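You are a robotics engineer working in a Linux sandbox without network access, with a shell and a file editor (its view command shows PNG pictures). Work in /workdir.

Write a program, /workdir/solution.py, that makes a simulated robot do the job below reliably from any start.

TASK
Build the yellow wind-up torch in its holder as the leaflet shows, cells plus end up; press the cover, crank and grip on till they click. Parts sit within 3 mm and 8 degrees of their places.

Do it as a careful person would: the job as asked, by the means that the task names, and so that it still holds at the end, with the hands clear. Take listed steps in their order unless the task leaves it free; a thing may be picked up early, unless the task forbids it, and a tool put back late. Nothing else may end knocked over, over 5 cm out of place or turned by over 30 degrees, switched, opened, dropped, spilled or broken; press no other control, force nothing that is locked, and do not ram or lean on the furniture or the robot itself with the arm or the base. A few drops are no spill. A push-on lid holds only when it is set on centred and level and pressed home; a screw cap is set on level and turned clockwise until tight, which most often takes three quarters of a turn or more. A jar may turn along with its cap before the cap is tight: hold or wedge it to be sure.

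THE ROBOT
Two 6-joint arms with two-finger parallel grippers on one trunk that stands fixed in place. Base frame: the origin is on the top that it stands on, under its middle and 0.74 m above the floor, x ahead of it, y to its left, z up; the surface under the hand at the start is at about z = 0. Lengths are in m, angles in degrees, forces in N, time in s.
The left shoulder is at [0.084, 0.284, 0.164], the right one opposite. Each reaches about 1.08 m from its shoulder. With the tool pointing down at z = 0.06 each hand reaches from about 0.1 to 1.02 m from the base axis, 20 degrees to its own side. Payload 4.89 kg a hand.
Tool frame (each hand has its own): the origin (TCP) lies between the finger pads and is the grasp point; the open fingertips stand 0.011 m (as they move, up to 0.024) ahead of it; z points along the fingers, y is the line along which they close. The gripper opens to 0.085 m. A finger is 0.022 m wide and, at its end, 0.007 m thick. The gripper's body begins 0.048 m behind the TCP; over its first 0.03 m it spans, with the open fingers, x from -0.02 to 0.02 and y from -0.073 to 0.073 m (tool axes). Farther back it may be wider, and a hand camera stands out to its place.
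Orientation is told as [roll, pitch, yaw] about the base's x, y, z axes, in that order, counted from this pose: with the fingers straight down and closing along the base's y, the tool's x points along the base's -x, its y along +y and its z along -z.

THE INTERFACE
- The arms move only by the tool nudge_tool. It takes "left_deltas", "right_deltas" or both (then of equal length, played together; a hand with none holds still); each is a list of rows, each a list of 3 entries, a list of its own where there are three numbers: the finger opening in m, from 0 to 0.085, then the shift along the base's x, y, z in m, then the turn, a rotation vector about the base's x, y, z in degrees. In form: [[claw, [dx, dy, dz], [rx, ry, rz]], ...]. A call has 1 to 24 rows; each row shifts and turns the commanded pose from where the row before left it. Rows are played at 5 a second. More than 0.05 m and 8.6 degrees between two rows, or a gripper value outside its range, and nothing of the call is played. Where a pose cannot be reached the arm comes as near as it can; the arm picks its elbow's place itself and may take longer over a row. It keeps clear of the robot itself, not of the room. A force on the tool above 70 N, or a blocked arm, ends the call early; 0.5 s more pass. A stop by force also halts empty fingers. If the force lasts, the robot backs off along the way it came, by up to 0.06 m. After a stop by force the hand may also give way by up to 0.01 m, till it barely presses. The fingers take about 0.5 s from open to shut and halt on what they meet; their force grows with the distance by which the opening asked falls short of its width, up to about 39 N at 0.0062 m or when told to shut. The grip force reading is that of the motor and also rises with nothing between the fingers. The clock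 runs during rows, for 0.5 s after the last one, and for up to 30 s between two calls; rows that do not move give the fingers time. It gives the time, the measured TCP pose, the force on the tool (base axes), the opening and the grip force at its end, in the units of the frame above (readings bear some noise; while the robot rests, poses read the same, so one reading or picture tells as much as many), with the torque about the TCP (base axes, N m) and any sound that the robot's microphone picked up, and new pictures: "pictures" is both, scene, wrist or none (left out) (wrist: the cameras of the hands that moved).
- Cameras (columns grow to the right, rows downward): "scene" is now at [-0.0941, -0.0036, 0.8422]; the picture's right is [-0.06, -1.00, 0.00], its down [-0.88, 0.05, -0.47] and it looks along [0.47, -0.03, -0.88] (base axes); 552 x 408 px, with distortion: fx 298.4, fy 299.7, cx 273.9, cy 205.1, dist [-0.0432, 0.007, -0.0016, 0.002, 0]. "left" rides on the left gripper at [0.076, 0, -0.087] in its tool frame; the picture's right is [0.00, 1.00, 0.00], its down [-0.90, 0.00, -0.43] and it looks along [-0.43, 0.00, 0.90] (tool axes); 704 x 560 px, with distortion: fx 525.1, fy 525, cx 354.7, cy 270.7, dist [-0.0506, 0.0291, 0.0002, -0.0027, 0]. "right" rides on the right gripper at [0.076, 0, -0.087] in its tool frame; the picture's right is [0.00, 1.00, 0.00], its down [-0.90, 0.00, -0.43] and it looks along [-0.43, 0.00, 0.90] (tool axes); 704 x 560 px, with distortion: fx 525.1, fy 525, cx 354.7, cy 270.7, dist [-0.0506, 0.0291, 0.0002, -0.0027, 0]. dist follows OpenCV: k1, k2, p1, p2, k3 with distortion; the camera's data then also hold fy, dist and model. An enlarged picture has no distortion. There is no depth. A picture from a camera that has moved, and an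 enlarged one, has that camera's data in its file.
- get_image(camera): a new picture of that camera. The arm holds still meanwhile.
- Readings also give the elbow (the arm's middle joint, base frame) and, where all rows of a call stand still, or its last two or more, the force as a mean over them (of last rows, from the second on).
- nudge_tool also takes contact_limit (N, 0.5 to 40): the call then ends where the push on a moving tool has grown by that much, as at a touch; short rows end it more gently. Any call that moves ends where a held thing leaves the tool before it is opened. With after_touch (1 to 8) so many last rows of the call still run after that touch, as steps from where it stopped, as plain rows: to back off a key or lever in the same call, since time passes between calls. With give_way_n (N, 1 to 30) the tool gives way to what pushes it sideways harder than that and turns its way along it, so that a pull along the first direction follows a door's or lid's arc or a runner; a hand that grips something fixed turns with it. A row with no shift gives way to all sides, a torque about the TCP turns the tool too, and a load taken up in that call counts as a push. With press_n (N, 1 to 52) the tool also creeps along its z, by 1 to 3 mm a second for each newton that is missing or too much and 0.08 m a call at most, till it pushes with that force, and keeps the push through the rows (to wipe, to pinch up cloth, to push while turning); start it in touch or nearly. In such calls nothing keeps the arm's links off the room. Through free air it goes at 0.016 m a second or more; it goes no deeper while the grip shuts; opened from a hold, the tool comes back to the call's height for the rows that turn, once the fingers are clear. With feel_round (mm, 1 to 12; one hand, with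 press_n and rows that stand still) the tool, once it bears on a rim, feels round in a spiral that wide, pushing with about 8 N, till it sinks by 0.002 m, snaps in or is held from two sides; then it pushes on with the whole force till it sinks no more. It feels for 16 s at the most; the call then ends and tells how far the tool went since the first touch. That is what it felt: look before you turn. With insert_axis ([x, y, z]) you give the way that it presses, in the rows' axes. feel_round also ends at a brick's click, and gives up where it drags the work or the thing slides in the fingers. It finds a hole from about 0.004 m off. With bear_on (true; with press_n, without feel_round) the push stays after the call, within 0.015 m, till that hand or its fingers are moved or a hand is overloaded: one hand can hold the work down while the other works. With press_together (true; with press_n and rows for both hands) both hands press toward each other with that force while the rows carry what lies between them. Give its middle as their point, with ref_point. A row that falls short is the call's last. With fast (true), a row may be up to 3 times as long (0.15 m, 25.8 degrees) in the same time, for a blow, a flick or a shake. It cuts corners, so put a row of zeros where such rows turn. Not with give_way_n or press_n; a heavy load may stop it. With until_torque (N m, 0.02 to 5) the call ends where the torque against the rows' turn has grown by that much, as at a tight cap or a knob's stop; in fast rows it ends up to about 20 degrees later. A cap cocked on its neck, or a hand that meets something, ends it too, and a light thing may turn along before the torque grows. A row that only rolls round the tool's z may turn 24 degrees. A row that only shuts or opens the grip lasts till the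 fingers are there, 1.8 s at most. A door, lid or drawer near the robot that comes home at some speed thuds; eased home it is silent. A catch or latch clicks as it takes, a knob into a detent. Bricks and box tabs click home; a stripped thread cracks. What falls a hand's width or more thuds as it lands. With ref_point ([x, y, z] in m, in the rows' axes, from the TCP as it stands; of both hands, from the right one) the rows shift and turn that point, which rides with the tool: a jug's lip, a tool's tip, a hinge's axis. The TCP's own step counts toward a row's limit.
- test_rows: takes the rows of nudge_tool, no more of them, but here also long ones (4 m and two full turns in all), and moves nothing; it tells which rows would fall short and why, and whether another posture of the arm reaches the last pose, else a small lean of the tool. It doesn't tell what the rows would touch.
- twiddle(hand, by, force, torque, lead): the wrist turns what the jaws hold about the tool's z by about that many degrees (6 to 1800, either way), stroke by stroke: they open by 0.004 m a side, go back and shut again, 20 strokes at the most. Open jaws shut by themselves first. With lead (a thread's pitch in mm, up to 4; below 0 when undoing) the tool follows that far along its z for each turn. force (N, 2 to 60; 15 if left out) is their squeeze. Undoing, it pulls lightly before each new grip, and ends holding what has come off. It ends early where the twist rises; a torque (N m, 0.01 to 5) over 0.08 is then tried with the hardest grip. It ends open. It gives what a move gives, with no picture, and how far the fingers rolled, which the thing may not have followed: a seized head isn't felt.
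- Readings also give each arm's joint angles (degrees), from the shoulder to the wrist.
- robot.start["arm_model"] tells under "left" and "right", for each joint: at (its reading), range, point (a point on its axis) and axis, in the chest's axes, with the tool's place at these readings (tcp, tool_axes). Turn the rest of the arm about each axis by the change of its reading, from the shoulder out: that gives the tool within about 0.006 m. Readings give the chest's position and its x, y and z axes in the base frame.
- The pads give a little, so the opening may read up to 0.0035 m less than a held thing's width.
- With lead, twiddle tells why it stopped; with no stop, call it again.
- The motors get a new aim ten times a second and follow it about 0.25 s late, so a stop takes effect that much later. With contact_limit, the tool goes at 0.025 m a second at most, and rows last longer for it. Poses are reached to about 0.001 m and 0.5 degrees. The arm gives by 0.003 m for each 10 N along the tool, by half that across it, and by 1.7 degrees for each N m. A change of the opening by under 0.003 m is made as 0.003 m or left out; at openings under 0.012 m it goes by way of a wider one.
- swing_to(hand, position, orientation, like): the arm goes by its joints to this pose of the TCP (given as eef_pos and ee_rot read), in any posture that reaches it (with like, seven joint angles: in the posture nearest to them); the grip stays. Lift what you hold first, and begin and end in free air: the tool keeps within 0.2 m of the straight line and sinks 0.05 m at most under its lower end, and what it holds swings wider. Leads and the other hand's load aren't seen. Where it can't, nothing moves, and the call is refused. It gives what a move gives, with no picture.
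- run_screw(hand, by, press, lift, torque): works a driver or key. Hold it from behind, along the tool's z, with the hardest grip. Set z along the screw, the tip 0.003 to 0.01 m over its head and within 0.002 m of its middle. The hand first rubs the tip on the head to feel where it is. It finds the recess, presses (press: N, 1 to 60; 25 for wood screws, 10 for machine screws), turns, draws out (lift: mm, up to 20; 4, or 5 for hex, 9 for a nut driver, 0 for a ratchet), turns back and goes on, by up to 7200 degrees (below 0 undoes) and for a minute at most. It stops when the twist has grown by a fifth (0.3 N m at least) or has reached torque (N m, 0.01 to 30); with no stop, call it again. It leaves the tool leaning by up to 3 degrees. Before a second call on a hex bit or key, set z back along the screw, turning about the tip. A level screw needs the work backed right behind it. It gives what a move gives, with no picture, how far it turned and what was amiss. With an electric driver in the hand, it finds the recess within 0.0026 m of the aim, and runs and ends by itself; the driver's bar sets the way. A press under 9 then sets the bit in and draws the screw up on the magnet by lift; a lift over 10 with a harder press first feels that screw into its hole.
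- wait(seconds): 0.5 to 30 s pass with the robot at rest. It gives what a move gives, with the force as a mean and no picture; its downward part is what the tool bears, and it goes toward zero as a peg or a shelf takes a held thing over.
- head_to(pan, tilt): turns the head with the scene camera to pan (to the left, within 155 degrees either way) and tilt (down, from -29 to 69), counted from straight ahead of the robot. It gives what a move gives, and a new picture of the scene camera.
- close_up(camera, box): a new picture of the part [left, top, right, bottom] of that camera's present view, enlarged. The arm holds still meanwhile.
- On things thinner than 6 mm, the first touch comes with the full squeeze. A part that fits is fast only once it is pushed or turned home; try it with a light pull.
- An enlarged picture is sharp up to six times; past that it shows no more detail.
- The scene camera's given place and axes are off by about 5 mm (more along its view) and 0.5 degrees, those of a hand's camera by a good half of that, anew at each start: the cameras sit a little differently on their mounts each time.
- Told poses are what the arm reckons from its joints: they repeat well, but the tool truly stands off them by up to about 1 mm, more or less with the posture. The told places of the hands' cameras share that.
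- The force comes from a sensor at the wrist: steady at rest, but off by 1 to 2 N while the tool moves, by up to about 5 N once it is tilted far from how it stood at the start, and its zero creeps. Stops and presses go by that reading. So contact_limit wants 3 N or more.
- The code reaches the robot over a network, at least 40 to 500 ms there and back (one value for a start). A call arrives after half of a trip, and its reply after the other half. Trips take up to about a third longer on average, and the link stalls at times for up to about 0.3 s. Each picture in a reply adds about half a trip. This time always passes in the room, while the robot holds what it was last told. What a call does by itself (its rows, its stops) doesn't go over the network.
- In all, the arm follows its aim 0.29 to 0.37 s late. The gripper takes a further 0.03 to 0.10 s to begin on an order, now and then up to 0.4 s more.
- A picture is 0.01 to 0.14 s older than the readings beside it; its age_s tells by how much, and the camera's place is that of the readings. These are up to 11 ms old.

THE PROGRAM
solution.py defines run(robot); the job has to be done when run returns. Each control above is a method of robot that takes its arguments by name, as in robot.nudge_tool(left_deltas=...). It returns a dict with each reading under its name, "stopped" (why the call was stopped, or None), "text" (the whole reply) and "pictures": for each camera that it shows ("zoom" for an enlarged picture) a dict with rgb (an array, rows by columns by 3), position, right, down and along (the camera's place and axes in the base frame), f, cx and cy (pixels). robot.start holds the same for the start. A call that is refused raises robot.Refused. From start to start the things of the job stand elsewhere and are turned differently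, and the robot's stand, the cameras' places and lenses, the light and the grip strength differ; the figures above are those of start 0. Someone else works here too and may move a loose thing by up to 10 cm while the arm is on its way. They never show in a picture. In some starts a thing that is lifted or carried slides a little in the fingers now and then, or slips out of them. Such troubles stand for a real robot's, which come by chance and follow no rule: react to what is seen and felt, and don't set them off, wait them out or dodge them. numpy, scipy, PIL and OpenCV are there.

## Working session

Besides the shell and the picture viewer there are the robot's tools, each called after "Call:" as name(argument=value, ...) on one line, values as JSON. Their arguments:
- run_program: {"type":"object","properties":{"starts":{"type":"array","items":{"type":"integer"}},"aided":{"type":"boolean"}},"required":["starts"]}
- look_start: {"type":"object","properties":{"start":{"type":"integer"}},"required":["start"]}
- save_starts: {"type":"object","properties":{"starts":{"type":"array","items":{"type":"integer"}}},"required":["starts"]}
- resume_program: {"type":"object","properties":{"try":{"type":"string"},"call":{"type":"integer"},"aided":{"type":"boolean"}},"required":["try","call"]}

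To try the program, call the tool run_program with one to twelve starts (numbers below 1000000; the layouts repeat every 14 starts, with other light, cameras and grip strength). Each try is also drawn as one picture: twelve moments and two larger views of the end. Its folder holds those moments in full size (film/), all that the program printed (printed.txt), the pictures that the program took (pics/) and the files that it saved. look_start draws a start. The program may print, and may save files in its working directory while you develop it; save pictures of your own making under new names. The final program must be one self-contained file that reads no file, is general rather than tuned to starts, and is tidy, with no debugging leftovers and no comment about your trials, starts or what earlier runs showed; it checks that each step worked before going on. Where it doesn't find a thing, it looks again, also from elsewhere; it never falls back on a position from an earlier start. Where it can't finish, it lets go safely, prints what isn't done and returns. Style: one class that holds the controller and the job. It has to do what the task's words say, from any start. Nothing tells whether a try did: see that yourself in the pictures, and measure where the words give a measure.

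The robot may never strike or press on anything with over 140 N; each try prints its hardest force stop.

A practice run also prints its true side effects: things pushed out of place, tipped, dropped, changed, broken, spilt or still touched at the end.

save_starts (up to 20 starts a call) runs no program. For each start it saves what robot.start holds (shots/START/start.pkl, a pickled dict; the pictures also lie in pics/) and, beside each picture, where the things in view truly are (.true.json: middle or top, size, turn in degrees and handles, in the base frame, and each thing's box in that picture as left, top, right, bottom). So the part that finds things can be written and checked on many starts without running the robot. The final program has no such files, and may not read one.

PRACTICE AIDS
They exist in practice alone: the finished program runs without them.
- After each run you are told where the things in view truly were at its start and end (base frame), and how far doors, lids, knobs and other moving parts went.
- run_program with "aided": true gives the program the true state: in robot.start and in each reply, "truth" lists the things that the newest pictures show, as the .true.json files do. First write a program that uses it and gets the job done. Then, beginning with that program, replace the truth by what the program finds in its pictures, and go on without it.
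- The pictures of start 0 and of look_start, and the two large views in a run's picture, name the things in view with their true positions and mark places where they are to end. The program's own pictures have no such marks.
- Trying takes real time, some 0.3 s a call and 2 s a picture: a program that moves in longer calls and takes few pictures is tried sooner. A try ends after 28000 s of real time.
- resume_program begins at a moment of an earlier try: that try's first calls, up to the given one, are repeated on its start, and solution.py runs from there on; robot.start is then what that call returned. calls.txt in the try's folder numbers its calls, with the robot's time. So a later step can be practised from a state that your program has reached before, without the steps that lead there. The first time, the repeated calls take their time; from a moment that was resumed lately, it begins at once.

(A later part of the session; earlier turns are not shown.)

```bash
cd /workdir && cat src/10_head.py src/20_arm.py src/30_shapes.py src/35_parts.py
```

```text
"""Builds the wind-up torch in its holder, step by step as the leaflet shows.

Poses are 4 x 4 matrices in the base frame. A hand's frame has its origin at the TCP, z up along
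the fingers and y along their closing line. One arm works while the other is parked out of the way.
"""
import itertools
from types import SimpleNamespace

import cv2
import numpy as np
from scipy import ndimage
from scipy.optimize import least_squares
from scipy.spatial import cKDTree
from scipy.spatial.transform import Rotation

DEBUG = False
MM = 0.001
UP = np.array([0.0, 0.0, 1.0])
HANDS = ("left", "right")
ARMS = list(itertools.product(HANDS, (False, True)))


def frame(position=(0, 0, 0), yaw=0.0, pitch=0.0, roll=0.0):
    pose = np.eye(4)
    pose[:3, :3] = Rotation.from_euler("xyz", [roll, pitch, yaw], degrees=True).as_matrix()
    pose[:3, 3] = position
    return pose


def moved(pose, shift):
    result = pose.copy()
    result[:3, 3] += shift
    return result


def apply(pose, points):
    return np.asarray(points) @ pose[:3, :3].T + pose[:3, 3]


def inverse(pose):
    return np.linalg.inv(pose)


def yaw_of(pose):
    return np.degrees(np.arctan2(pose[1, 0], pose[0, 0]))


def tilt_of(pose):
    return np.degrees(np.arccos(np.clip(pose[2, 2], -1, 1)))


def wrapped(angle, period=360.0):
    return (angle + period / 2) % period - period / 2


def unit(vectors):
    return vectors / (np.linalg.norm(vectors, axis=-1, keepdims=True) + 1e-12)


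def difference(pose, goal):
    """The shift and the rotation vector (degrees) that take pose to goal."""
    turn = Rotation.from_matrix(goal[:3, :3] @ pose[:3, :3].T).as_rotvec(degrees=True)
    return goal[:3, 3] - pose[:3, 3], turn


# The arms. The right one is described; the left one is its mirror image. A "state" of an arm is
# (x, y, z of the TCP, pitch of the last link, fifth joint, sixth joint): it fixes the posture too.

MIRROR = {"left": np.array([1.0, -1.0, 1.0]), "right": np.ones(3)}
ARM_BASE = np.array([0.06, -0.42, 0.164])
UPPER_ARM, FOREARM, WRIST_OFFSET, WRIST_LINK, HAND_LENGTH = 0.425, 0.392, 0.134, 0.1, 0.242
JOINT_LIMITS = np.array([[-165, -90, 6, -64.5, -165, -172], [165, 108, 161, 270, 165, 172]])
PARKED = np.array([85.0, 0.0, 12.0, 12.0, 90.0, 0.0])
FULL_OPENING = 0.085
STIFFNESS = 3000.0
SHIFT_GRID, TURN_GRID = MM, 0.5
STATE_WEIGHTS = np.array([1, 1, 1, 0.005, 0.005, 0.0012])
STILL = (np.zeros(3), np.zeros(3))

# Joint waypoints from the parked pose down to the middle of the table: wrist outward, wrist flipped.
WAY_OUT = {False: np.array([[42, 0, 58, 35, 90, 0], [52, 0, 128, 128, 90, 0]], float),
           True: np.array([[42, 0, 58, 35, 90, 0], [35, 0, 85, -62, -90, 0], [40, 0, 102, -62, -90, 0],
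                           [41, 11, 114, -55, -90, 0]], float)}


def on_grid(values, grid):
    """The motors' aims come in whole steps; a step is taken only where it clearly helps."""
    return grid * np.sign(values) * np.floor(np.abs(values) / grid + 0.42)


def tip_depth(opening):
    """How far the fingertips stand beyond the TCP at an opening."""
    return np.sqrt(0.0572 ** 2 - (opening / 2 - 0.0052) ** 2) - 0.0330


def arm_links(hand, joints):
    """Capsules (from, to, radius) of the arm and the hand's poses, for rows of joint angles."""
    j = np.radians(np.atleast_2d(joints)).T[:, :, None]
    out = np.hstack([np.cos(j[0]), np.sin(j[0]), 0 * j[0]])
    side = np.cross(UP, out)

    def along(angle):
        return np.sin(angle) * out + np.cos(angle) * UP

    base = ARM_BASE + 0 * out
    elbow = base + UPPER_ARM * along(j[1])
    wrist = elbow + FOREARM * along(j[1] + j[2])
    pitch = j[1] + j[2] - j[3]
    link = along(pitch + np.pi / 2)
    knuckle = wrist + WRIST_OFFSET * side
    flange = knuckle + WRIST_LINK * link
    z = np.sin(j[4]) * along(pitch) - np.cos(j[4]) * side
    x = np.cos(j[5]) * link - np.sin(j[5]) * np.cross(z, link)
    mirror = MIRROR[hand]
    poses = np.tile(np.eye(4), (len(out), 1, 1))
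    poses[:, :3, :3] = np.stack([x, np.cross(z, x), z], axis=2) * np.outer(mirror, mirror)
    poses[:, :3, 3] = (flange - HAND_LENGTH * z) * mirror
    capsules = [(base, base + 0.145 * side, 0.066), (base + 0.138 * side, elbow + 0.138 * side, 0.052),
                (elbow + 0.005 * side, elbow + 0.16 * side, 0.062), (elbow, wrist, 0.046),
                (wrist - 0.015 * side, knuckle, 0.044), (knuckle - 0.02 * link, flange, 0.044),
                (flange + 0.02 * z, flange - 0.14 * z, 0.042)]
    return [(a * mirror, b * mirror, r) for a, b, r in capsules], poses


def state_from_joints(hand, joints):
    position = arm_links(hand, joints)[1][0, :3, 3]
    return np.array([*position, joints[1] + joints[2] - joints[3], joints[4], joints[5]])


def joints_from_states(hand, states):
    """Rows of joint angles; NaN where a state is out of reach."""
    states = np.atleast_2d(states)
    x, y, z = (states[:, :3] * MIRROR[hand] - ARM_BASE).T
    pitch, fifth = np.radians(states[:, 3:5]).T
    lateral = WRIST_OFFSET + HAND_LENGTH * np.cos(fifth)
    with np.errstate(invalid="ignore"):
        out = np.sqrt(x * x + y * y - lateral ** 2)
        first = np.arctan2(y, x) - np.arctan2(lateral, out)
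        out = out + HAND_LENGTH * np.sin(fifth) * np.sin(pitch) - WRIST_LINK * np.cos(pitch)
        up = z + HAND_LENGTH * np.sin(fifth) * np.cos(pitch) + WRIST_LINK * np.sin(pitch)
        bend = np.arccos((out ** 2 + up ** 2 - UPPER_ARM ** 2 - FOREARM ** 2) / (2 * UPPER_ARM * FOREARM))
    lean = np.arctan2(out, up) - np.arctan2(FOREARM * np.sin(bend), UPPER_ARM + FOREARM * np.cos(bend))
    joints = np.column_stack([np.degrees([first, lean, bend, lean + bend - pitch]).T, states[:, 4:]])
    joints[~((joints >= JOINT_LIMITS[0]) & (joints <= JOINT_LIMITS[1])).all(axis=1)] = np.nan
    return joints


def state_from_pose(hand, pose, flipped):
    """The state that reaches a pose with the wrist outward or, if flipped, folded inward."""
    mirror = MIRROR[hand]
    x, _, z = (pose[:3, :3] * np.outer(mirror, mirror)).T
    flange = pose[:3, 3] * mirror + HAND_LENGTH * z - ARM_BASE
    first = np.arctan2(flange[1], flange[0]) - np.arcsin(min(1, WRIST_OFFSET / np.hypot(*flange[:2])))
    out = np.array([np.cos(first), np.sin(first), 0])
    side = np.cross(UP, out)
    fifth = np.arccos(-z @ side) * (-1 if flipped else 1)
    upright = (z + np.cos(fifth) * side) / np.sin(fifth)
    link = np.cross(side, upright)
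    pitch = wrapped(np.degrees(np.arctan2(upright @ out, upright[2])) - 90) + 90
    sixth = -np.arctan2(x @ np.cross(z, link), x @ link)
    return np.array([*pose[:3, 3], pitch, np.degrees(fifth), np.degrees(sixth)])


def hand_spheres(opening):
    """Rows of x, y, z, radius in the hand's frame that cover the fingers, knuckles and camera, and how far
    each may reach into the zones round the robot's body."""
    tip, half = -tip_depth(opening), opening / 2
    spheres = [(-0.082, 0, 0.103, 0.03, 0.019), (-0.05, 0, 0.125, 0.025, 0.019), (0.036, 0, 0.1, 0.026, 0.019)]
    coupler = np.linspace((half + 0.026, tip + 0.049), (0.058 + 0.04 * opening, 0.063 + 0.26 * opening), 4)
    for side in (-1, 1):
        spheres += [(x, side * (half + 0.0036), tip + z, 0.0042, 0)
                    for x in (-0.0075, 0, 0.0075) for z in (0.0036, 0.013, 0.023)]
        spheres += [(0, side * (half + 0.009), tip + 0.013, 0.007, 0),
                    (0, side * (half + 0.012), tip + 0.027, 0.009, 0), (0, side * 0.021, 0.073, 0.023, 0)]
        spheres += [(x, side * y, z, 0.009, 0)
                    for x in (-0.007, 0.007) for y, z in [(half + 0.007, tip + 0.042), *coupler]]
    return np.array(spheres)


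def fingertips(narrowest, widest):
    """The outer corners of the fingertips in the hand's frame."""
    return np.array(list(itertools.product((-0.011, 0.011), (-widest / 2 - 0.007, widest / 2 + 0.007), [-tip_depth(narrowest)])))


def way_up(pose, flat=False):
    """The poses by which a hand leaves with a part: straight up at first, then back along its fingers.
    On the flat way it backs out close over the table before it rises."""
    back = 0.038 * pose[:3, 2] * (1, 1, 0)
    middle = [0.003 * UP, 0.7 * back + 0.003 * UP] if flat else [0.012 * UP, back / 2 + 0.031 * UP]
    return [moved(pose, shift) for shift in (0, *middle, back + 0.05 * UP)]


def capsule_spheres(capsules, count=7):
    share = np.linspace(0, 1, count)[None, :, None]
    centres = np.concatenate([a[:, None] + share * (b - a)[:, None] for a, b, _ in capsules], axis=1)
    return centres, np.repeat([r for _, _, r in capsules], count)


def slab(pose, size, rounding=0.0, margin=0.0):
    """An obstacle: a box about a pose whose four upright edges are rounded."""
    return np.array([*inverse(pose)[:3].ravel(), *(np.array(size) / 2), rounding, margin])


def rod(start, end, radius, margin=0.0):
    start, end = np.array(start, float), np.array(end, float)
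    pose = frame((start + end) / 2)
    pose[:3, :3] = Rotation.align_vectors([end - start], [UP])[0].as_matrix()
    return slab(pose, (2 * radius, 2 * radius, np.linalg.norm(end - start)), radius, margin)


def capsule(start, end, radius):
    return rod(start, end, 0, radius)


def slab_distances(slabs, points):
    """Signed distances, less the margins, of points (..., 3) from each slab: (..., slabs)."""
    slabs = np.asarray(slabs)
    into = slabs[:, :12].reshape(-1, 4)
    local = np.abs(points @ into[:, :3].T + into[:, 3]).reshape(*points.shape[:-1], len(slabs), 3)
    x, y, z = np.moveaxis(local - slabs[:, 12:15], -1, 0)
    x, y = x + slabs[:, 15], y + slabs[:, 15]
    flat = np.hypot(np.maximum(x, 0), np.maximum(y, 0)) + np.minimum(np.maximum(x, y), 0) - slabs[:, 15]
    return np.hypot(np.maximum(flat, 0), np.maximum(z, 0)) + np.minimum(np.maximum(flat, z), 0) - slabs[:, 16]


TABLE = slab(frame((0.15, 0, -0.05)), (2, 2, 0.1))
FEET = [rod(ARM_BASE * mirror * (1, 1, 0), ARM_BASE * mirror * (1, 1, 0.25), 0.076, 0.004) for mirror in MIRROR.values()]
MAST = [rod((0, 0, 0), (0, 0, 0.058), 0.05, 0.006), rod((0, 0, 0), (0, 0, 0.09), 0.04, 0.006),
        slab(frame((-0.018, 0, 0.096)), (0.174, 0.053, 0.021), 0.004, 0.004),
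        slab(frame((-0.075, 0, 0.11)), (0.066, 0.066, 0.04), 0.03, 0.008),
        rod((0, 0, 0.1), (-0.14, 0, 0.84), 0.018, 0.01), slab(frame((-0.13, 0, 0.87)), (0.16, 0.13, 0.12), 0, 0.01)]


def body_zones(hand):
    """The zones round the mast, the pedestals and the other, parked arm that an arm's controller keeps out of."""
    shoulder, upper_arm = [(a[0], b[0]) for a, b, _ in arm_links(HANDS[hand == "left"], PARKED)[0][:2]]
    feet = [ARM_BASE * mirror * (1, 1, 0) for mirror in (MIRROR[hand] * (1, -1, 1), MIRROR[hand])]
    return np.array([rod((0, 0, 0), (0, 0, 0.055), 0.063), rod((0, 0, 0), (0, 0, 0.103), 0.042),
                     capsule((-0.006, 0, 0.1), (-0.14, 0, 0.84), 0.014), capsule(*shoulder, 0.087),
                     capsule(*upper_arm, 0.065), *(rod(foot + 0.028 * UP, foot + 0.084 * UP, 0.107) for foot in feet)])


ZONES = {hand: body_zones(hand) for hand in HANDS}


def zone_gaps(hand, centres, radii):
    """The gaps of an arm's spheres from those zones and, from the wrist on, from its own shoulder and upper arm."""
    gaps = slab_distances(ZONES[hand], centres)
    gaps[:, :28, -1] = 1
    gaps = gaps.min(axis=2)
    shoulder = centres[:, :1] + 1.06 * (centres[:, :7] - centres[:, :1])
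    for link, radius in ((shoulder, 0.088), (centres[:, 7:14], 0.082)):
        own = np.linalg.norm(centres[:, 28:, None] - link[:, None], axis=3).min(axis=2) - radius
        gaps[:, 28:] = np.minimum(gaps[:, 28:], own)
    return (gaps - radii).min(axis=1)


def bay_round(holder):
    """The walls behind and beside the holder, which is bolted to the table, and the cartons along them."""
    return [slab(holder @ frame((0, 0.57, 0)), (4, 0.2, 4), 0, 0.02), slab(holder @ frame((0.645, 0, 0)), (0.2, 4, 4), 0, 0.015),
            slab(holder @ frame((0, 0.39, 0)), (4, 0.22, 0.28), 0, 0.01),
            slab(holder @ frame((-1.2, 0.35, 0)), (1, 0.3, 0.6), 0, 0.01)]


# Shapes, given in mm. Each is a mesh: its edges (two ends and the two faces' normals) and triangles.

def circle(radius, count=36):
    angles = np.linspace(0, 2 * np.pi, count, endpoint=False)
    return radius * np.column_stack([np.cos(angles), np.sin(angles)])


def rectangle(length, width):
    return np.array([(1, 1), (-1, 1), (-1, -1), (1, -1)]) * (length / 2, width / 2)


def torch_outline(inset=0.0):
    corners = []
    for quarter, corner in enumerate(rectangle(145, 56)):
        radius = 6.0 if corner[0] > 0 else 14.0
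        arc = np.roll(circle(max(radius - inset, 0.5), 24), -6 * quarter, axis=0)[:7]
        corners.append(corner - np.sign(corner) * max(radius, inset + 0.5) + arc)
    return np.vstack(corners)


def loft(levels, at=(0, 0)):
    """The skin over a series of (outline, height), running up the outside and on inward."""
    rings = MM * np.array([np.column_stack([outline + at, np.full(len(outline), z)]) for outline, z in levels])
    ahead = np.roll(rings, -1, axis=1)
    normals = unit(unit(np.cross(ahead[1:] - rings[:-1], rings[1:] - ahead[:-1]) * 1e6))
    below = np.concatenate([0 * normals[:1] - UP, normals])
    above = np.concatenate([normals, 0 * normals[:1] - UP])
    edges = np.concatenate([np.stack([rings, ahead, below, above], axis=2),
                            np.stack([rings[:-1], rings[1:], np.roll(normals, 1, axis=1), normals], axis=2)])
    triangles = np.concatenate([np.stack([rings[:-1], ahead[:-1], ahead[1:]], axis=2),
                                np.stack([rings[:-1], ahead[1:], rings[1:]], axis=2)])
    return SimpleNamespace(edges=edges.reshape(-1, 4, 3), triangles=triangles.reshape(-1, 3, 3))


def prism(outline, low, high, at=(0, 0)):
    return loft([(outline, low), (outline, high), (0 * outline + outline.mean(axis=0), high)], at)


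def lathe(profile, at=(0, 0), count=36):
    return loft([(circle(radius, count), z) for radius, z in profile], at)


def block(levels, at=(0, 0)):
    """A closed loft over rectangles, given as (length, width, height)."""
    levels = [*levels, (0, 0, levels[-1][2])]
    return loft([(rectangle(length, width), z) for length, width, z in levels], at)


def joined(*shapes):
    return SimpleNamespace(edges=np.concatenate([shape.edges for shape in shapes]),
                           triangles=np.concatenate([shape.triangles for shape in shapes]))


def placed(shape, pose):
    edges = shape.edges @ pose[:3, :3].T
    edges[:, :2] += pose[:3, 3]
    return SimpleNamespace(edges=edges, triangles=apply(pose, shape.triangles))


def cogs(teeth, low, high, smooth=False):
    """A toothed wheel or, if smooth, the disc that it looks like from afar."""
    if smooth:
        return prism(circle(0.3 * teeth + 0.2), low, high)
    angles = 2 * np.pi / teeth * (np.arange(teeth)[:, None] + (-0.34, -0.14, 0.14, 0.34)).ravel()
    radii = 0.3 * teeth + np.tile((-0.55, 0.65, 0.65, -0.55), teeth)
    return prism(radii[:, None] * np.column_stack([np.cos(angles), np.sin(angles)]), low, high)


def without_edges(shape):
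    return SimpleNamespace(edges=shape.edges[:0], triangles=shape.triangles)


def cloud_of(shape, spacing=2 * MM):
    """Points about a spacing apart on a shape's creases, and more sparsely on its faces."""
    start, end, first, second = np.moveaxis(shape.edges, 1, 0)
    counts = np.ceil(np.linalg.norm(end - start, axis=1) / spacing * ((first * second).sum(axis=1) < 0.87))
    points = [np.linspace(a, b, int(count) + 1) for a, b, count in zip(start, end, counts) if count]
    a, b, c = np.moveaxis(shape.triangles, 1, 0)
    areas = np.linalg.norm(np.cross(b - a, c - a), axis=1) / 2
    random = np.random.default_rng(0)
    faces = shape.triangles[random.choice(len(areas), int(areas.sum() / (3 * spacing ** 2)), p=areas / areas.sum())]
    points = np.vstack([*points, np.einsum("ni,nij->nj", random.dirichlet([1, 1, 1], len(faces)), faces)])
    return points[np.unique(np.rint(2 * points / spacing), axis=0, return_index=True)[1]]


# A finger's pad, carrier and knuckle: half width, inner and outer face from the pad's face, height over
# the tip, and how the outer face slopes from there.
FINGER = np.array([(11, 0, 7.2, 0, 0), (7.5, 6, 10.2, 3.5, 470), (15, 0, 33, 33, 0)]) * MM


def finger_distances(points, narrowest, widest):
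    """Signed distances of points in the hand's frame from the fingers, between two openings."""
    x, y, z = np.abs(points[:, :1]), np.abs(points[:, 1:2]), points[:, 2:] + tip_depth(narrowest)
    half_width, inner, outer, rise, slope = FINGER.T
    beyond = y - widest / 2 - outer - slope * np.maximum(z - rise, 0)
    gaps = np.stack([x - half_width, np.maximum(narrowest / 2 + inner - y, beyond), rise - z])
    return (np.linalg.norm(np.maximum(gaps, 0), axis=0) + np.minimum(gaps.max(axis=0), 0)).min(axis=1)


def pads_shape(opening):
    half, tip = opening / MM / 2, -tip_depth(opening) / MM
    return joined(*(prism(rectangle(22, outer - inner), tip + 3.5, tip + 37.5, (-0.5, side * (half + (inner + outer) / 2)))
                    for side in (-1, 1) for inner, outer in ((0, 1.5), (1.5, 6.5))))


def finger_triangles(opening):
    half, tip = opening / MM / 2, -tip_depth(opening) / MM
    return np.concatenate([
        prism(rectangle(2 * half_width, outer - inner + 4 * (slope > 0)), tip + rise, 70,
              (0, side * (half + (inner + outer) / 2 + 2 * (slope > 0)))).triangles
        for half_width, inner, outer, rise, slope in FINGER / MM for side in (-1, 1)])


# What the gripper hides from its own camera at the viewing opening.
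VIEWING_OPENING = 0.04
GRIPPER_SHAPE = joined(*(prism(rectangle(length, width), -23, top, (x, side * y)) for side in (-1, 1)
                         for length, width, top, x, y in ((70, 110, -22, 48, 75), (30, 16, 40, 3, 27))))


# The things of the job. Each one's frame has its origin on its underside and x toward the lens end.

PINS = {"white gear": (-42.0, 6.4, 14), "blue gear": (-24.4, -5.3, 18), "red gear": (-3.4, 4.1, 22)}
CELL_ROWS = (16.4, -16.4, 0)

# Tints: brightness, redness and blueness beside the table's, and how much each of them varies.
GREY, PALE = ((-0.1, 0.05, -0.03), (0.45, 0.07, 0.07)), ((0.3, 0.07, -0.05), (0.3, 0.08, 0.08))
WHITE, BLACK = ((0.42, 0.08, -0.05), (0.2, 0.07, 0.07)), ((-0.75, 0.05, -0.03), (0.3, 0.12, 0.12))
RED, YELLOW = ((-0.3, 0.78, -0.1), (0.45, 0.25, 0.15)), ((0, 0.26, -1), (0.45, 0.15, 0.3))
BLUE, TEAL = ((-0.1, -0.26, 0.4), (0.4, 0.12, 0.15)), ((-0.17, -0.22, 0.06), (0.3, 0.08, 0.08))
METAL, GREEN = ((0.42, 0.09, -0.06), (0.3, 0.07, 0.07)), ((-0.5, -0.2, -0.18), (0.35, 0.15, 0.12))
BRASS = ((-0.1, 0.25, -0.7), (0.5, 0.15, 0.3))


def holder_shape():
    lugs = [block([(16, 8.7, 8), (16, 8.7, 13.3), (13.3, 5.8, 16.2)], (x, y))
            for x in (55.85, -48.1) for y in (32.7, -32.7)]
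    lugs += [block([(8.8, 20.1, 8), (8.8, 20.1, 13.3), (5.8, 17.2, 16.2)], (x, 0)) for x in (79.6, -74.8)]
    return joined(block([(200, 96, 0), (200, 96, 6.5), (198.6, 94.8, 8)]), *lugs,
                  prism(np.array([(39.8, -39), (20.2, -32), (20.2, -46)]), 8, 8.2))


def case_shape():
    def rib(x, y, length, width, top, lead=1.4):
        narrowed = [max(size - 1.2 * lead / 1.4, 0.4) for size in (length, width)]
        return block([(length, width, 3), (length, width, top - lead), (*narrowed, top)], (x, y))

    shapes = [loft([(torch_outline(), 0), (torch_outline(), 11), (torch_outline(3), 11), (torch_outline(3), 3),
                    (0 * torch_outline(), 3)]),
              lathe([(14.4, 3), (14.4, 8), (13.2, 8), (12.4, 6.5), (12.4, 3)], (-54.5, -8)),
              rib(34.3, 0, 1.7, 28, 9), rib(45, 0, 2.3, 28, 9), rib(62.3, 0, 1.5, 28, 9), rib(-68, 8.5, 2.8, 8, 17, 2.8)]
    shapes += [lathe([(3.8, 3), (3.8, z), (1.5, z), (1.5, z + 8), (0.6, z + 9.6), (0, z + 9.6)], (x, y), 18)
               for x, y, z in PINS.values()]
    for y in CELL_ROWS:
        shapes += [lathe([(8.65, 3), (8.65, 9), (7.42, 9), (7.42, 3)], (24.5, y), 24),
                   prism(circle(4, 18), 3, 3.1, (24.5, y))]
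    for side in (-1, 1):
        shapes += [rib(39.5, side * 18.55, 8, 2.3, 9), rib(54, side * 19.55, 13, 2.3, 9),
                   rib(66.4, side * 20.7, 5.9, 2.5, 16, 2.4), rib(-10.5, side * 23.4, 8, 2.8, 17, 2.8),
                   rib(39.5, side * 23.4, 8, 2.8, 17, 2.8)]
    return joined(*shapes)


def gear_shape(teeth, smooth=False):
    pinion = prism(circle(5.2), 3, 12)
    return joined(cogs(teeth, 0, 3, smooth), pinion if smooth else without_edges(pinion), prism(circle(1.72), 11.9, 12.01))


def red_gear_shape(teeth, smooth=False):
    return joined(cogs(teeth, 0, 3, smooth), lathe([(6, 3), (6, 11), (4, 11), (4, 23.6), (2.85, 25.5), (0, 25.5)]))


def dynamo_shape(teeth, smooth=False):
    return joined(lathe([(11.4, 0), (12.1, 0.8), (12.1, 9.3), (11.5, 10), (0, 10)]), cogs(teeth, 10, 20, smooth))


def rest_shape():
    ribs = [block([(3.2, 25, 4), (3.2, 25, 7.5), (1.8, 24, 9)], (x, 0)) for x in (-25.4, -14.6, 14.6, 25.4)]
    return joined(prism(rectangle(68, 52), 0, 4), without_edges(joined(*ribs)))


def board_shape():
    return joined(prism(rectangle(8, 34), 0, 7), prism(rectangle(1.6, 33), 7, 20), prism(rectangle(8, 10), 16, 22),
                  lathe([(1.6, 22), (1.6, 26.8), (0.8, 28), (0, 28)], count=18))


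def reflector_shape():
    return joined(prism(rectangle(14.8, 36), 0, 26), prism(np.array([(5.3, 0), (-4.7, 7.1), (-4.7, -7.1)]), 26, 26.1))


def cover_shape():
    return joined(loft([(torch_outline(), 0), (torch_outline(), 24), (torch_outline(1), 27), (0 * torch_outline(), 27)], (-0.3, 0)),
                  prism(circle(5.2), 26.9, 27.05, (-3.15, 4.1)), prism(circle(6.15), 26.9, 27.05, (39.75, 0)))


def crank_shape():
    end = np.roll(circle(6, 24), 8, axis=0)[:17] + (30, 0)
    return joined(lathe([(8, 0), (8, 10.35), (7, 11.4), (0, 11.4)]), prism(np.vstack([(4, -5.5), end, (4, 5.5)]), 0, 7),
                  lathe([(2.5, 7), (2.5, 14), (1.35, 15.2), (0, 15.2)], (30, 0), 18))


def cell_shape(afar=False):
    body = lathe([(6.4, 0), (7.15, 0.75), (7.15, 14.9), (6.45, 15.6), (2, 15.6), (2, 17.1), (0, 17.1)])
    if afar:
        return joined(without_edges(body), prism(circle(7.1), 15.2, 15.3))
    return joined(body, lathe([(7.16, 10.8), (7.16, 10.81)]))


def kind(shape, tints, period=0, host="case", seat=(0, 0, 0), entry=0, holds=(), press=None, clicks=False,
         rough=None, afar=None, teeth=0):
    """period: the turn that looks the same (0 if round). seat: its place on its host. entry: how far above
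    that place it first meets its guides. holds: x, fingertip height, width, and the hand's yaw (None for any).
    press: x and height of the spot where it may be pushed home. rough: its shape without teeth.
    afar: the edges that show from afar."""
    rough = rough or shape
    cloud = cloud_of(rough)
    return SimpleNamespace(
        shape=shape, rough=rough, afar=afar or rough, tints=np.array(tints), cloud=cloud, low=cloud.min(axis=0), high=cloud.max(axis=0),
        large=cloud[:, 0].max() > 0.05, period=period, teeth=teeth, host=host, seat=frame(MM * np.array(seat)), entry=entry * MM, clicks=clicks,
        press=press and MM * np.array([press[0], 0, press[1]]),
        holds=[SimpleNamespace(x=x * MM, height=height * MM, width=width * MM, yaw=yaw, cost=rank + abs(x) / 10)
               for rank, (x, height, width, yaw) in enumerate(holds)])


def toothed(shape, teeth, tints, **traits):
    return kind(shape(teeth), tints, rough=shape(teeth, True), teeth=teeth, **traits)


CELLS = [f"cell {number}" for number in (1, 2, 3)]
KINDS = {
    "holder": kind(holder_shape(), [TEAL], 360, None),
    "rest": kind(rest_shape(), [PALE, WHITE], 180, None),
    "case": kind(case_shape(), [GREY], 360, "holder", (2.45, 0, 8), 8.4,
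                 [(x, 2.5, 56, 0) for x in (0, 18, -18, -27, 34)], (-3.4, 31.6)),
    **{name: kind(cell_shape(), [METAL, GREEN], seat=(24.5, y, 3), entry=6, afar=cell_shape(True),
                  holds=[(0, 7.5, 14, None), (0, 9.3, 14, None)], press=(0, 17.1)) for name, y in zip(CELLS, CELL_ROWS)},
    "dynamo": toothed(dynamo_shape, 13, [METAL, BRASS], seat=(-54.5, -8, 3), entry=5, holds=[(0, 11.8, 8, None)],
                      press=(0, 20)),
    **{name: toothed(gear_shape, teeth, [tint], seat=PINS[name], entry=9.6, holds=[(0, 5, 10, None)], press=(0, 12))
       for name, teeth, tint in (("white gear", 50, WHITE), ("blue gear", 53, BLUE))},
    "red gear": toothed(red_gear_shape, 60, [RED], seat=PINS["red gear"], entry=9.6, holds=[(0, 4.7, 12, None)],
                        press=(0, 25.5)),
    "board": kind(board_shape(), [BLACK, GREEN, BRASS, METAL], 180, seat=(39.5, 0, 3), entry=6,
                  holds=[(0, 17.9, 8, 90), (0, 15, 33, 0)]),
    "button": kind(lathe([(5, 0), (5, 15.5), (3.2, 17.5), (0, 17.5)]), [RED], host="board", seat=(0, 0, 22), entry=6,
                   holds=[(0, 5, 10, None)]),
    "lens": kind(joined(prism(rectangle(5.6, 38), 0, 26.4), prism(rectangle(5.65, 38.05), 26.4, 28)), [PALE, WHITE], 180,
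                 seat=(66.3, 0, 3), entry=13, holds=[(0, 16, 5.6, 90), (0, 17, 38, 0)], press=(0, 28)),
    "reflector": kind(reflector_shape(), [GREY, METAL], 360, seat=(53.9, 0, 3), entry=6, holds=[(-3, 16, 36, 0)],
                      press=(0, 26)),
    "cover": kind(cover_shape(), [YELLOW], 360, seat=(0, 0, 11), entry=12,
                  holds=[(x, 8, 56, 0) for x in (0, 20, -20, 40, -45)], press=(17, 27), clicks=True),
    "crank": kind(crank_shape(), [BLACK], 360, "red gear", (0, 0, 17), 8,
                  [(0, 2.5, 16, 0), (17, 2, 11, 0), (30, 8, 5, None)], (0, 11.4), True),
    "grip": kind(lathe([(7, 0), (7, 14), (5.5, 15.5), (0, 15.5)]), [YELLOW], host="crank", seat=(30, 0, 7), entry=8.2,
                 holds=[(0, 4, 14, None)], press=(0, 15.5), clicks=True),
}
SLOTS = [frame((0.02, 0, 0.004)), frame((-0.02, 0, 0.004))]
LOOKING_ORDER = ["cover", "case", "rest", "board", "lens", "red gear", "blue gear", "white gear", "crank", "reflector",
                 "dynamo", "grip", "button", *CELLS]
STEPS = [name for name, entry in KINDS.items() if entry.host]
TAKING_PLAY, LEAVING_PLAY = 0.012, 0.004
TILTS = ((10, -10, 20, -20), (30, -30, 42, -42))
TABLE_AREA = np.array([(-0.12, -0.48), (0.46, 0.48)])


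# What stands in the scene camera's way, and the lower part of the leaflet, which leans back along its x.
ROBOT_SHAPE = joined(lathe([(50, 0), (50, 55), (0, 55)]), prism(rectangle(174, 53), 86, 106, (-18, 0)),
                     loft([(circle(19), 100), (circle(19) + (-113, 0), 700)]),
                     *(lathe([(76, 0), (76, 30), (62, 60), (62, 240), (0, 240)], (60, y)) for y in (-420, 420)))
OFF_THE_TABLE = prism(rectangle(1400, 400), -1, 0, (0, -420))
LEAFLET_LEAN = frame(pitch=30)
LEAFLET = placed(prism(rectangle(2, 424), 0, 303, (1, 0)), LEAFLET_LEAN)
LEAFLET_FOOT = placed(prism(rectangle(2, 424), 0, 110, (1, 0)), LEAFLET_LEAN)
LEAFLET_FOOT.edges = LEAFLET_FOOT.edges[LEAFLET_FOOT.edges[:, :2, 2].min(axis=1) < 0.01]
```

```bash
cd /workdir && cat src/40_vision.py src/45_survey.py
```

```text
# Fitting shapes to pictures by their edges. A spread tells how freely a pose may shift along and turn about
# the base's axes (mm, then degrees).

LEVEL, FREE = (2, 2, 0.05, 0.02, 0.02, 2), (3, 3, 3, 5, 5, 3)
UPRIGHT = 15
DIRECTIONS = 12


def make_view(rgb, camera, focal, centre):
    """A picture without distortion, with its camera's pose and its colour gradients."""
    image = cv2.GaussianBlur(np.sqrt(rgb.astype(np.float32) + 4), (0, 0), 0.9)
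    image *= 10 / np.median(image)
    slopes = [cv2.Sobel(image, cv2.CV_32F, dx, 1 - dx, scale=1 / 8) for dx in (1, 0)]
    return SimpleNamespace(rgb=rgb, camera=camera, focal=focal, centre=np.array(centre), slopes=slopes, hidden=[],
                           faint=max(0.03, 2.5 * float(np.median(np.linalg.norm(slopes[0], axis=2)))))


def reduced(view, factor):
    rgb = cv2.resize(view.rgb, None, fx=1 / factor, fy=1 / factor, interpolation=cv2.INTER_AREA)
    result = make_view(rgb, view.camera, view.focal / factor, (view.centre + 0.5) / factor - 0.5)
    result.hidden = view.hidden
    return result


def project(view, points):
    local = apply(inverse(view.camera), points)
    return local[..., :2] / np.maximum(local[..., 2:], MM) * view.focal + view.centre


def back_project(view, pixel, height):
    ray = view.camera[:3, :3] @ np.append((pixel - view.centre) / view.focal, 1)
    return view.camera[:3, 3] + ray * (height - view.camera[2, 3]) / ray[2]


def pixel_size(view, point):
    return np.linalg.norm(point - view.camera[:3, 3]) / view.focal


def in_picture(view, pixels):
    return ((pixels > 3) & (pixels < np.array(view.rgb.shape[1::-1]) - 4)).all(axis=-1)


def sample(image, pixels):
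    pixels = np.asarray(pixels, np.float32)
    return cv2.remap(image, pixels[..., 0], pixels[..., 1], cv2.INTER_LINEAR, borderMode=cv2.BORDER_CONSTANT)


def unhidden(eye, points, triangles):
    """Tells for each point whether no triangle lies between it and the eye."""
    corners, result = triangles - eye, [np.zeros(0, bool)]
    sides = np.cross(np.roll(corners, -1, axis=1), np.roll(corners, -2, axis=1))
    volumes = (sides[:, 0] * corners[:, 0]).sum(axis=1)
    solid = np.abs(volumes) > 1e-13
    sides, bearings = (sides[solid] / volumes[solid, None, None]).transpose(1, 0, 2), unit(corners[solid])
    middles = unit(bearings.sum(axis=1))
    widths = np.linalg.norm(bearings - middles[:, None], axis=2).max(axis=1)
    for first in range(0, len(points), 128):
        rays = points[first:first + 128] - eye
        middle = unit(rays.mean(axis=0))
        near = np.linalg.norm(middles - middle, axis=1) < widths + np.linalg.norm(unit(rays) - middle, axis=1).max()
        u, v, w = sides[:, near] @ rays.T
        behind = u + v + w > 1 + 0.3 * MM / np.linalg.norm(rays, axis=1)
        result.append(~((np.minimum(np.minimum(u, v), w) >= 0) & behind).any(axis=0))
    return np.concatenate(result)


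def edge_marks(view, shape, pose, count=500):
    """Points, in the shape's frame, along the creases and outlines that the view should show."""
    eye = apply(inverse(pose), view.camera[:3, 3])
    start, end, first, second = np.moveaxis(shape.edges, 1, 0)
    facing = [((eye - start) * normal).sum(axis=1) > 0 for normal in (first, second)]
    outline = facing[0] != facing[1]
    index = np.flatnonzero(outline | (facing[0] & ((first * second).sum(axis=1) < 0.87)))
    ends = project(view, apply(pose, shape.edges[index, :2]))
    lengths = np.linalg.norm(ends[:, 1] - ends[:, 0], axis=1)
    near = (ends.max(axis=1) > 0).all(axis=1) & (ends.min(axis=1) < view.rgb.shape[1::-1]).all(axis=1)
    sums = np.cumsum(np.append(0, lengths * near))
    spots = np.arange(0.5, sums[-1], max(sums[-1] / count, 1.5))
    which = np.searchsorted(sums, spots) - 1
    index, share = index[which], (spots - sums[which]) / lengths[which]
    points = start[index] + share[:, None] * (end - start)[index]
    tangents = unit(ends[which, 1] - ends[which, 0])
    triangles = np.concatenate([shape.triangles, *(apply(inverse(pose), other) for other in view.hidden)])
    seen = in_picture(view, project(view, apply(pose, points))) & unhidden(eye, points, triangles)
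    return SimpleNamespace(points=points[seen], normals=tangents[seen, ::-1] * (1, -1), index=index[seen],
                           share=share[seen], weights=np.where(outline[index[seen]], 1.0, 0.6))


def edge_strength(slopes, normals):
    """How strongly the picture changes along the normals, and not across them."""
    x, y = normals[..., :1], normals[..., 1:]
    return np.maximum(np.linalg.norm(slopes[0] * x + slopes[1] * y, axis=-1)
                      - np.linalg.norm(slopes[1] * x - slopes[0] * y, axis=-1), 0)


def edge_offsets(view, marks, pose, reach):
    """For each mark the way in pixels to the likeliest edge, its weight, and the pixels per metre of shift."""
    points = apply(pose, marks.points)
    pixels = project(view, points)
    steps = np.arange(-reach - 1, reach + 2)
    spots = pixels[:, None] + steps[:, None] * marks.normals[:, None]
    strength = edge_strength([sample(slope, spots) for slope in view.slopes], marks.normals[:, None])
    before, middle, after = strength[:, :-2], strength[:, 1:-1], strength[:, 2:]
    clarity = middle ** 2 / (middle ** 2 + (2 * view.faint) ** 2) * ((middle > before) & (middle >= after))
    best = np.arange(len(points)), (clarity * np.exp(-(steps[1:-1] / reach) ** 2)).argmax(axis=1)
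    bend = np.minimum(before[best] - 2 * middle[best] + after[best], -1e-9)
    offsets = steps[1:-1][best[1]] + np.clip(0.5 * (before[best] - after[best]) / bend, -0.5, 0.5)
    depth = (points - view.camera[:3, 3]) @ view.camera[:3, 2]
    gain = np.column_stack([marks.normals * view.focal, -((pixels - view.centre) * marks.normals).sum(axis=1)])
    weights = marks.weights * clarity[best] / (1 + (offsets / (0.4 * reach)) ** 2) ** 2
    return SimpleNamespace(points=points, offsets=offsets, weights=weights, clarity=clarity[best],
                           gain=gain @ view.camera[:3, :3].T / depth[:, None])


def twisted(pose, twist):
    """A pose after a shift and a turn (radians) about its origin."""
    result = moved(pose, twist[:3])
    result[:3, :3] = Rotation.from_rotvec(twist[3:]).as_matrix() @ pose[:3, :3]
    return result


def twist_gain(found, pose):
    return np.hstack([found.gain, np.cross(found.points - pose[:3, 3], found.gain)])


def support(views, shape, pose):
    """The share of a shape's visible edges that the views bear out."""
    hits = total = 1e-9
    for view in views:
        marks = edge_marks(view, shape, pose)
        if len(marks.points):
            found = edge_offsets(view, marks, pose, 3)
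            hits += marks.weights @ (found.clarity * np.exp(-(found.offsets / 1.5) ** 2))
            total += marks.weights.sum()
    return hits / max(total, 20)


def refine(views, shape, pose, spread, reaches=(6, 4, 3, 2, 2)):
    """Draws a pose onto the views' edges."""
    scale = np.array(spread, float) * np.repeat([MM, np.pi / 180], 3)
    total = np.zeros(6)
    for round_, reach in enumerate(np.repeat(reaches, 2)):
        if round_ % 4 == 0:
            marks = [edge_marks(view, shape, pose) for view in views]
        matrix, vector = 40 * np.eye(6), -40 * total
        for view, mark in zip(views, marks):
            if len(mark.points):
                found = edge_offsets(view, mark, pose, reach)
                gain = twist_gain(found, pose) * scale
                matrix += gain.T @ (gain * found.weights[:, None])
                vector += gain.T @ (found.offsets * found.weights)
        step = np.linalg.solve(matrix, vector)
        total += step
        pose = twisted(pose, step * scale)
    return pose


def map_cells(pixels, normals):
    """The direction, row and column under which the edge maps hold some edges."""
    directions = np.rint(np.arctan2(normals[:, 1], normals[:, 0]) / np.pi * DIRECTIONS).astype(int) % DIRECTIONS
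    return (directions, *np.rint(pixels).astype(int).T[::-1])


def edge_maps(view):
    if not hasattr(view, "maps"):
        maps = []
        for normal in circle(1, 2 * DIRECTIONS)[:DIRECTIONS].astype(np.float32):
            strength = edge_strength(view.slopes, normal)
            clarity = strength ** 2 / (strength ** 2 + (2 * view.faint) ** 2)
            maps.append(clarity * strength / (cv2.dilate(strength, np.ones((3, 3))) + 1e-6))
        view.maps = np.array(maps)
    return view.maps


def candidates(view, shape, poses, reach, peaks=1):
    """Shifts some poses level by up to reach (m) to where they suit the view; gives (pose, score), the best first."""
    size = pixel_size(view, poses[0][:3, 3])
    if reach / size > 45:
        return candidates(reduced(view, 2), shape, poses, reach, peaks)
    span = int(np.ceil(reach / size))
    maps = np.pad(edge_maps(view), ((0, 0), (span, span), (span, span)), constant_values=0.1)
    fits, away = [(poses[0], 0.0)], 0.02 * np.linspace(-1, 1, 2 * span + 1) ** 2
    for pose in poses:
        marks = edge_marks(view, shape, pose, 300)
        if len(marks.points) < 20:
            continue
        points = apply(pose, marks.points)
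        scores = sum(weight * maps[k, v:v + 2 * span + 1, u:u + 2 * span + 1]
                     for k, v, u, weight in zip(*map_cells(project(view, points), marks.normals), marks.weights))
        scores = cv2.GaussianBlur(scores, (0, 0), 0.7) / marks.weights.sum() - away - away[:, None]
        middle = points.mean(axis=0)
        for peak in summits(scores, 5)[:peaks]:
            spot = back_project(view, project(view, middle) + peak[::-1] - span, middle[2])
            fits.append((moved(pose, spot - middle), scores[tuple(peak)]))
    return sorted(fits, key=lambda fit: -fit[1])


def summits(values, width):
    """The indices at which an array is highest within a width, the highest first."""
    peaks = np.argwhere(values == ndimage.maximum_filter(values, width))
    return peaks[np.argsort(-values[tuple(peaks.T)])]


def search(view, shape, poses, reach):
    return candidates(view, shape, poses, reach)[0]


def distinct(entry, fits, count, gap):
    """The first few poses of some fits that differ by more than a gap."""
    points, poses = corners_of(entry) * (1 if entry.period else UP), []
    for pose, _ in fits:
        if len(poses) < count and all(np.abs(apply(pose, points) - apply(other, points)).max() > gap for other in poses):
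            poses.append(pose)
    return poses


def coarsened(view, pose, size):
    """The view with pixels that span about size (mm) at a pose."""
    factor = size * MM / pixel_size(view, pose[:3, 3])
    return reduced(view, factor) if factor > 1.2 else view


def turned(pose, yaws):
    return [pose @ frame(yaw=yaw) for yaw in yaws]


def corners_of(entry, margin=0.0):
    extra = np.array([margin, margin, 0])
    return np.array(list(itertools.product(*zip(entry.low - extra, entry.high + extra))))


def turns_of(entry, limit, spacing=1.5 * MM):
    """Yaws within a limit, so close together that the thing's ends move by about the spacing."""
    if not entry.period:
        return [0.0]
    step = np.degrees(spacing / np.abs(corners_of(entry)[:, :2]).max())
    return step * np.arange(-round(limit / step), round(limit / step) + 1)


def is_close(view, pose):
    return pixel_size(view, pose[:3, 3]) < 0.3 * MM


def settle(view, entry, pose, spread):
    """From a pose that is right to a millimetre or so to the exact one, and how well that fits."""
    medium = coarsened(view, pose, 0.22)
    shape, teeth = (entry.shape, entry.teeth) if is_close(view, pose) else (entry.afar, 0)
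    spread = np.array(spread) * (1, 1, 1, 1, 1, bool(entry.period or teeth or tilt_of(pose) > UPRIGHT))
    pose = search(medium, shape, turned(pose, np.arange(-3, 3) * 60 / teeth if teeth else [0]), 1.5 * MM)[0]
    pose = refine([medium], shape, pose, spread, (3,) if teeth else (5, 4, 3))
    pose = search(view, shape, [pose], 0.5 * MM)[0]
    pose = refine([view], shape, pose, spread, (4, 3, 2, 2))
    return pose, support([medium], shape, pose)


def match(view, entry, pose, reach, turn, spread=LEVEL):
    """Finds a thing within reach (m) and turn (degrees) of a pose; gives its pose and how well that fits."""
    poses = [twisted(pose, np.append(np.zeros(5), np.radians(yaw))) for yaw in turns_of(entry, turn)]
    close = is_close(view, pose)
    fits = candidates(coarsened(view, pose, 0.5), entry.rough if close else entry.afar, poses, reach, 3)
    fits = [fit for fit in fits if fit[1] >= 0.8 * fits[0][1]]
    return max((settle(view, entry, pose, spread) for pose in distinct(entry, fits, 3 if close else 1, 1.5 * MM)),
               key=lambda fit: fit[1])


def fit_mount(mount, pads, sightings):
    """The camera's mount and the holder's level pose that best suit what the camera saw: the pose of the
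    finger pads in its own frame, and pairs of the hand's pose and the holder's pose in its own frame."""
    first = sightings[0][0] @ mount @ sightings[0][1]

    def poses(values):
        return (twisted(mount, values[:6] * np.repeat([3 * MM, 0.007], 3)),
                frame((*(first[:2, 3] + values[6:8] * MM), 0), yaw_of(first) + values[8]))

    def misfit(values):
        trial, holder = poses(values)
        errors = [values[:6], np.hstack(difference(trial @ pads, np.eye(4))) / (0.3 * MM, 0.1 * MM, 0.7 * MM, 1, 1, 0.3)]
        errors += [np.hstack(difference(hand @ trial @ seen, holder)) / np.repeat([0.3 * MM, 0.4], 3)
                   for hand, seen in sightings]
        return np.concatenate(errors)

    return poses(least_squares(misfit, np.zeros(9), loss="soft_l1", f_scale=2).x)


def camera_of(picture):
    camera = frame(picture["position"])
    camera[:3, :3] = Rotation.from_matrix(np.transpose([picture[k] for k in ("right", "down", "along")])).as_matrix()
    return camera


def enlarge(robot, name, lens, camera, points):
    """An enlarged view that holds some points, as far as the camera sees them."""
    size = np.array(lens["rgb"].shape[1::-1])
    pixels = project(SimpleNamespace(camera=camera, focal=lens["f"], centre=np.array([lens["cx"], lens["cy"]])), points)
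    low, high = np.clip(pixels.min(axis=0), 0, size), np.clip(pixels.max(axis=0), 0, size)
    half = size / 2 * np.clip(((high - low + 8) / size).max(), 1 / (6 if name == "scene" else 3.5), 1)
    middle = np.clip((low + high) / 2, half, size - half)
    picture = robot.close_up(camera=name, box=[int(v) for v in (*(middle - half), *(middle + half))])["pictures"]["zoom"]
    return make_view(picture["rgb"], camera, picture["f"], (picture["cx"], picture["cy"]))


# Finding things anywhere on the table.

def overhead(views, low, high, size=0.7 * MM):
    """One view straight down on a stretch of the table, from views that were taken from the same place."""
    camera = frame(views[0].camera[:3, 3], roll=180)
    x, y = np.meshgrid(np.arange(low[0], high[0], size), np.arange(high[1], low[1], -size))
    rgb, inside = np.zeros((*x.shape, 3), np.uint8), np.zeros(x.shape)
    for view in views:
        view = coarsened(view, frame(view.camera[:3, 3] * (1, 1, 0)), 0.7 * size / MM)
        pixels = project(view, np.dstack([x, y, 0 * x]))
        margin = np.minimum(pixels, np.array(view.rgb.shape[1::-1]) - 1 - pixels).min(axis=2)
        rgb[margin > inside] = sample(view.rgb, pixels)[margin > inside]
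        inside = np.maximum(inside, margin)
    rgb[inside <= 0] = np.median(rgb[inside > 0], axis=0)
    view = make_view(rgb, camera, camera[2, 3] / size, ((camera[0, 3] - low[0]) / size, (high[1] - camera[1, 3]) / size))
    view.free = ndimage.binary_erosion(inside > 0, iterations=3)
    view.tints = tints_of(view)
    return view


def tints_of(view):
    """Brightness, redness and blueness, as logarithms of their ratios to those of the view's free table."""
    logs = np.log(cv2.GaussianBlur(view.rgb.astype(np.float32), (0, 0), 0.8) + 12)
    logs -= np.median(logs[view.free], axis=0)
    return np.dstack([logs.mean(axis=2), logs[..., 0] - logs[..., 1], logs[..., 2] - logs[..., 1]])


def silhouette(view, triangles, margin=0.0):
    """The pixels that some triangles cover, widened by a margin (m)."""
    mask = np.zeros(view.rgb.shape[:2], np.uint8)
    for corners in np.rint(project(view, triangles)).clip(-9999, 9999).astype(np.int32):
        cv2.fillConvexPoly(mask, corners, 1)
    return cv2.distanceTransform(1 - mask, cv2.DIST_L2, 3) <= margin * view.focal / view.camera[2, 3]


def hide(view, triangles, margin):
    """Marks something as known: it may hide other things, and none of them is looked for there."""
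    view.hidden = [*view.hidden, triangles]
    view.free &= ~silhouette(view, triangles, margin)


def likeness(tints, entry):
    return np.max([np.exp(-(((tints - mean) / scatter) ** 2).sum(axis=-1) / 2) for mean, scatter in entry.tints], axis=0)


def guesses(view, entry, count=6):
    """Rough poses of a thing at the spots of an overhead view where its colour is strongest."""
    length, middle = (entry.high - entry.low)[:2].max(), (entry.high + entry.low) / 2
    span = length * view.focal / view.camera[2, 3]
    cue = likeness(view.tints, entry) * view.free
    if likeness(np.zeros(3), entry) > 0.01:
        cue *= cv2.dilate(edge_maps(view).max(axis=0), np.ones((5, 5))) ** 3
    cue = cv2.GaussianBlur(cue, (0, 0), span / 4)
    for peak in [peak for peak in summits(cue, int(0.7 * span))[:count] if cue[tuple(peak)] > 0.03]:
        spot = frame(back_project(view, peak[::-1], middle[2]) * (1, 1, 0))
        yaws = turns_of(entry, entry.period / 2, max(1.5 * MM, length / 45))
        poses = [pose @ frame(-middle * (1, 1, 0)) for pose in turned(spot, yaws)]
        yield search(coarsened(view, spot, length / MM / 70), entry.afar, poses, length / 4 + 4 * MM)[0]


def match_either_way(view, entry, pose, reach, turn, spread=LEVEL):
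    """Like match, but a thing with unlike ends may also lie the other way round."""
    fits = [match(view, entry, pose, reach, turn, spread)]
    if entry.period == 360:
        other = fits[0][0] @ frame((entry.low + entry.high) * (1, 1, 0), 180)
        fits.append(match(view, entry, other, 8 * MM, 3, spread))
    if DEBUG and len(fits) > 1: DEBUG.append(('ways', fits[0][1], fits[1][1]))
    return max(fits, key=lambda fit: fit[1])


def recognise(view, entry, poses, spread=LEVEL):
    """The best of some rough poses, made exact, at which a thing's edges and colours are there; else None."""
    best, best_merit = None, 0.0
    for pose in poses:
        pose, score = match_either_way(view, entry, pose, (11 if entry.large else 3) * MM, 3, spread)
        covered = silhouette(view, apply(pose, entry.rough.triangles))
        seen = covered & view.free
        colour = likeness(view.tints[seen], entry).mean() if seen.sum() > 0.2 * covered.sum() else 0
        merit = score * min(1.0, colour / 0.4) * in_picture(view, project(view, apply(pose, corners_of(entry)))).all()
        if DEBUG: DEBUG.append((pose, score, colour, merit))
        if merit > max(0.4, best_merit):
            best, best_merit = pose, merit
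        if best_merit > 0.62 and not DEBUG:
            break
    return best


def find_loose(view, names, earlier):
    """The poses of some things that stand upright in an overhead view, or in the slots of the rest."""
    poses = {}

    def look_for(name, seeds):
        pose = recognise(view, KINDS[name], seeds) if name in names and name not in poses else None
        if pose is not None:
            poses[name] = pose
            for other in ("board", "lens") if name == "rest" else ():
                look_for(other, [pose @ slot for slot in SLOTS])
            hide(view, apply(pose, KINDS[name].rough.triangles), 2 * MM)

    for name, pose in earlier.items():
        look_for(name, [pose])
    for name in names:
        look_for(name, guesses(view, KINDS[name]))
    return poses


def find_holder(view):
    """The holder's pose; its height, which follows from its size, tells how far off the camera's height is."""
    entry, spread = KINDS["holder"], (3, 3, 8, 0.02, 0.02, 2)
    pose = recognise(view, entry, guesses(view, entry))
    if pose is None:
        return None
    spots = [back_project(view, project(view, pose[:3, 3]), height * MM) for height in (-20, -10, 0, 10, 20)]
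    fits = [match_either_way(view, entry, frame(spot, yaw_of(pose)), 2 * MM, 0, spread) for spot in spots]
    return max(fits, key=lambda fit: fit[1])[0]


def find_leaflet(wide, holder):
    """The leaflet stands at the holder's side and faces it; its pose is that of its lower edge."""
    seed = holder @ frame((0, 0.21, 0), 90)
    view = overhead([wide], seed[:2, 3] - 0.4, seed[:2, 3] + 0.4, 3 * MM)
    view.hidden = [ROBOT_SHAPE.triangles]
    pose, score = search(view, LEAFLET_FOOT, turned(seed, np.arange(-14, 14.1, 0.7)), 0.1)
    return pose if score > 0.35 else None
```

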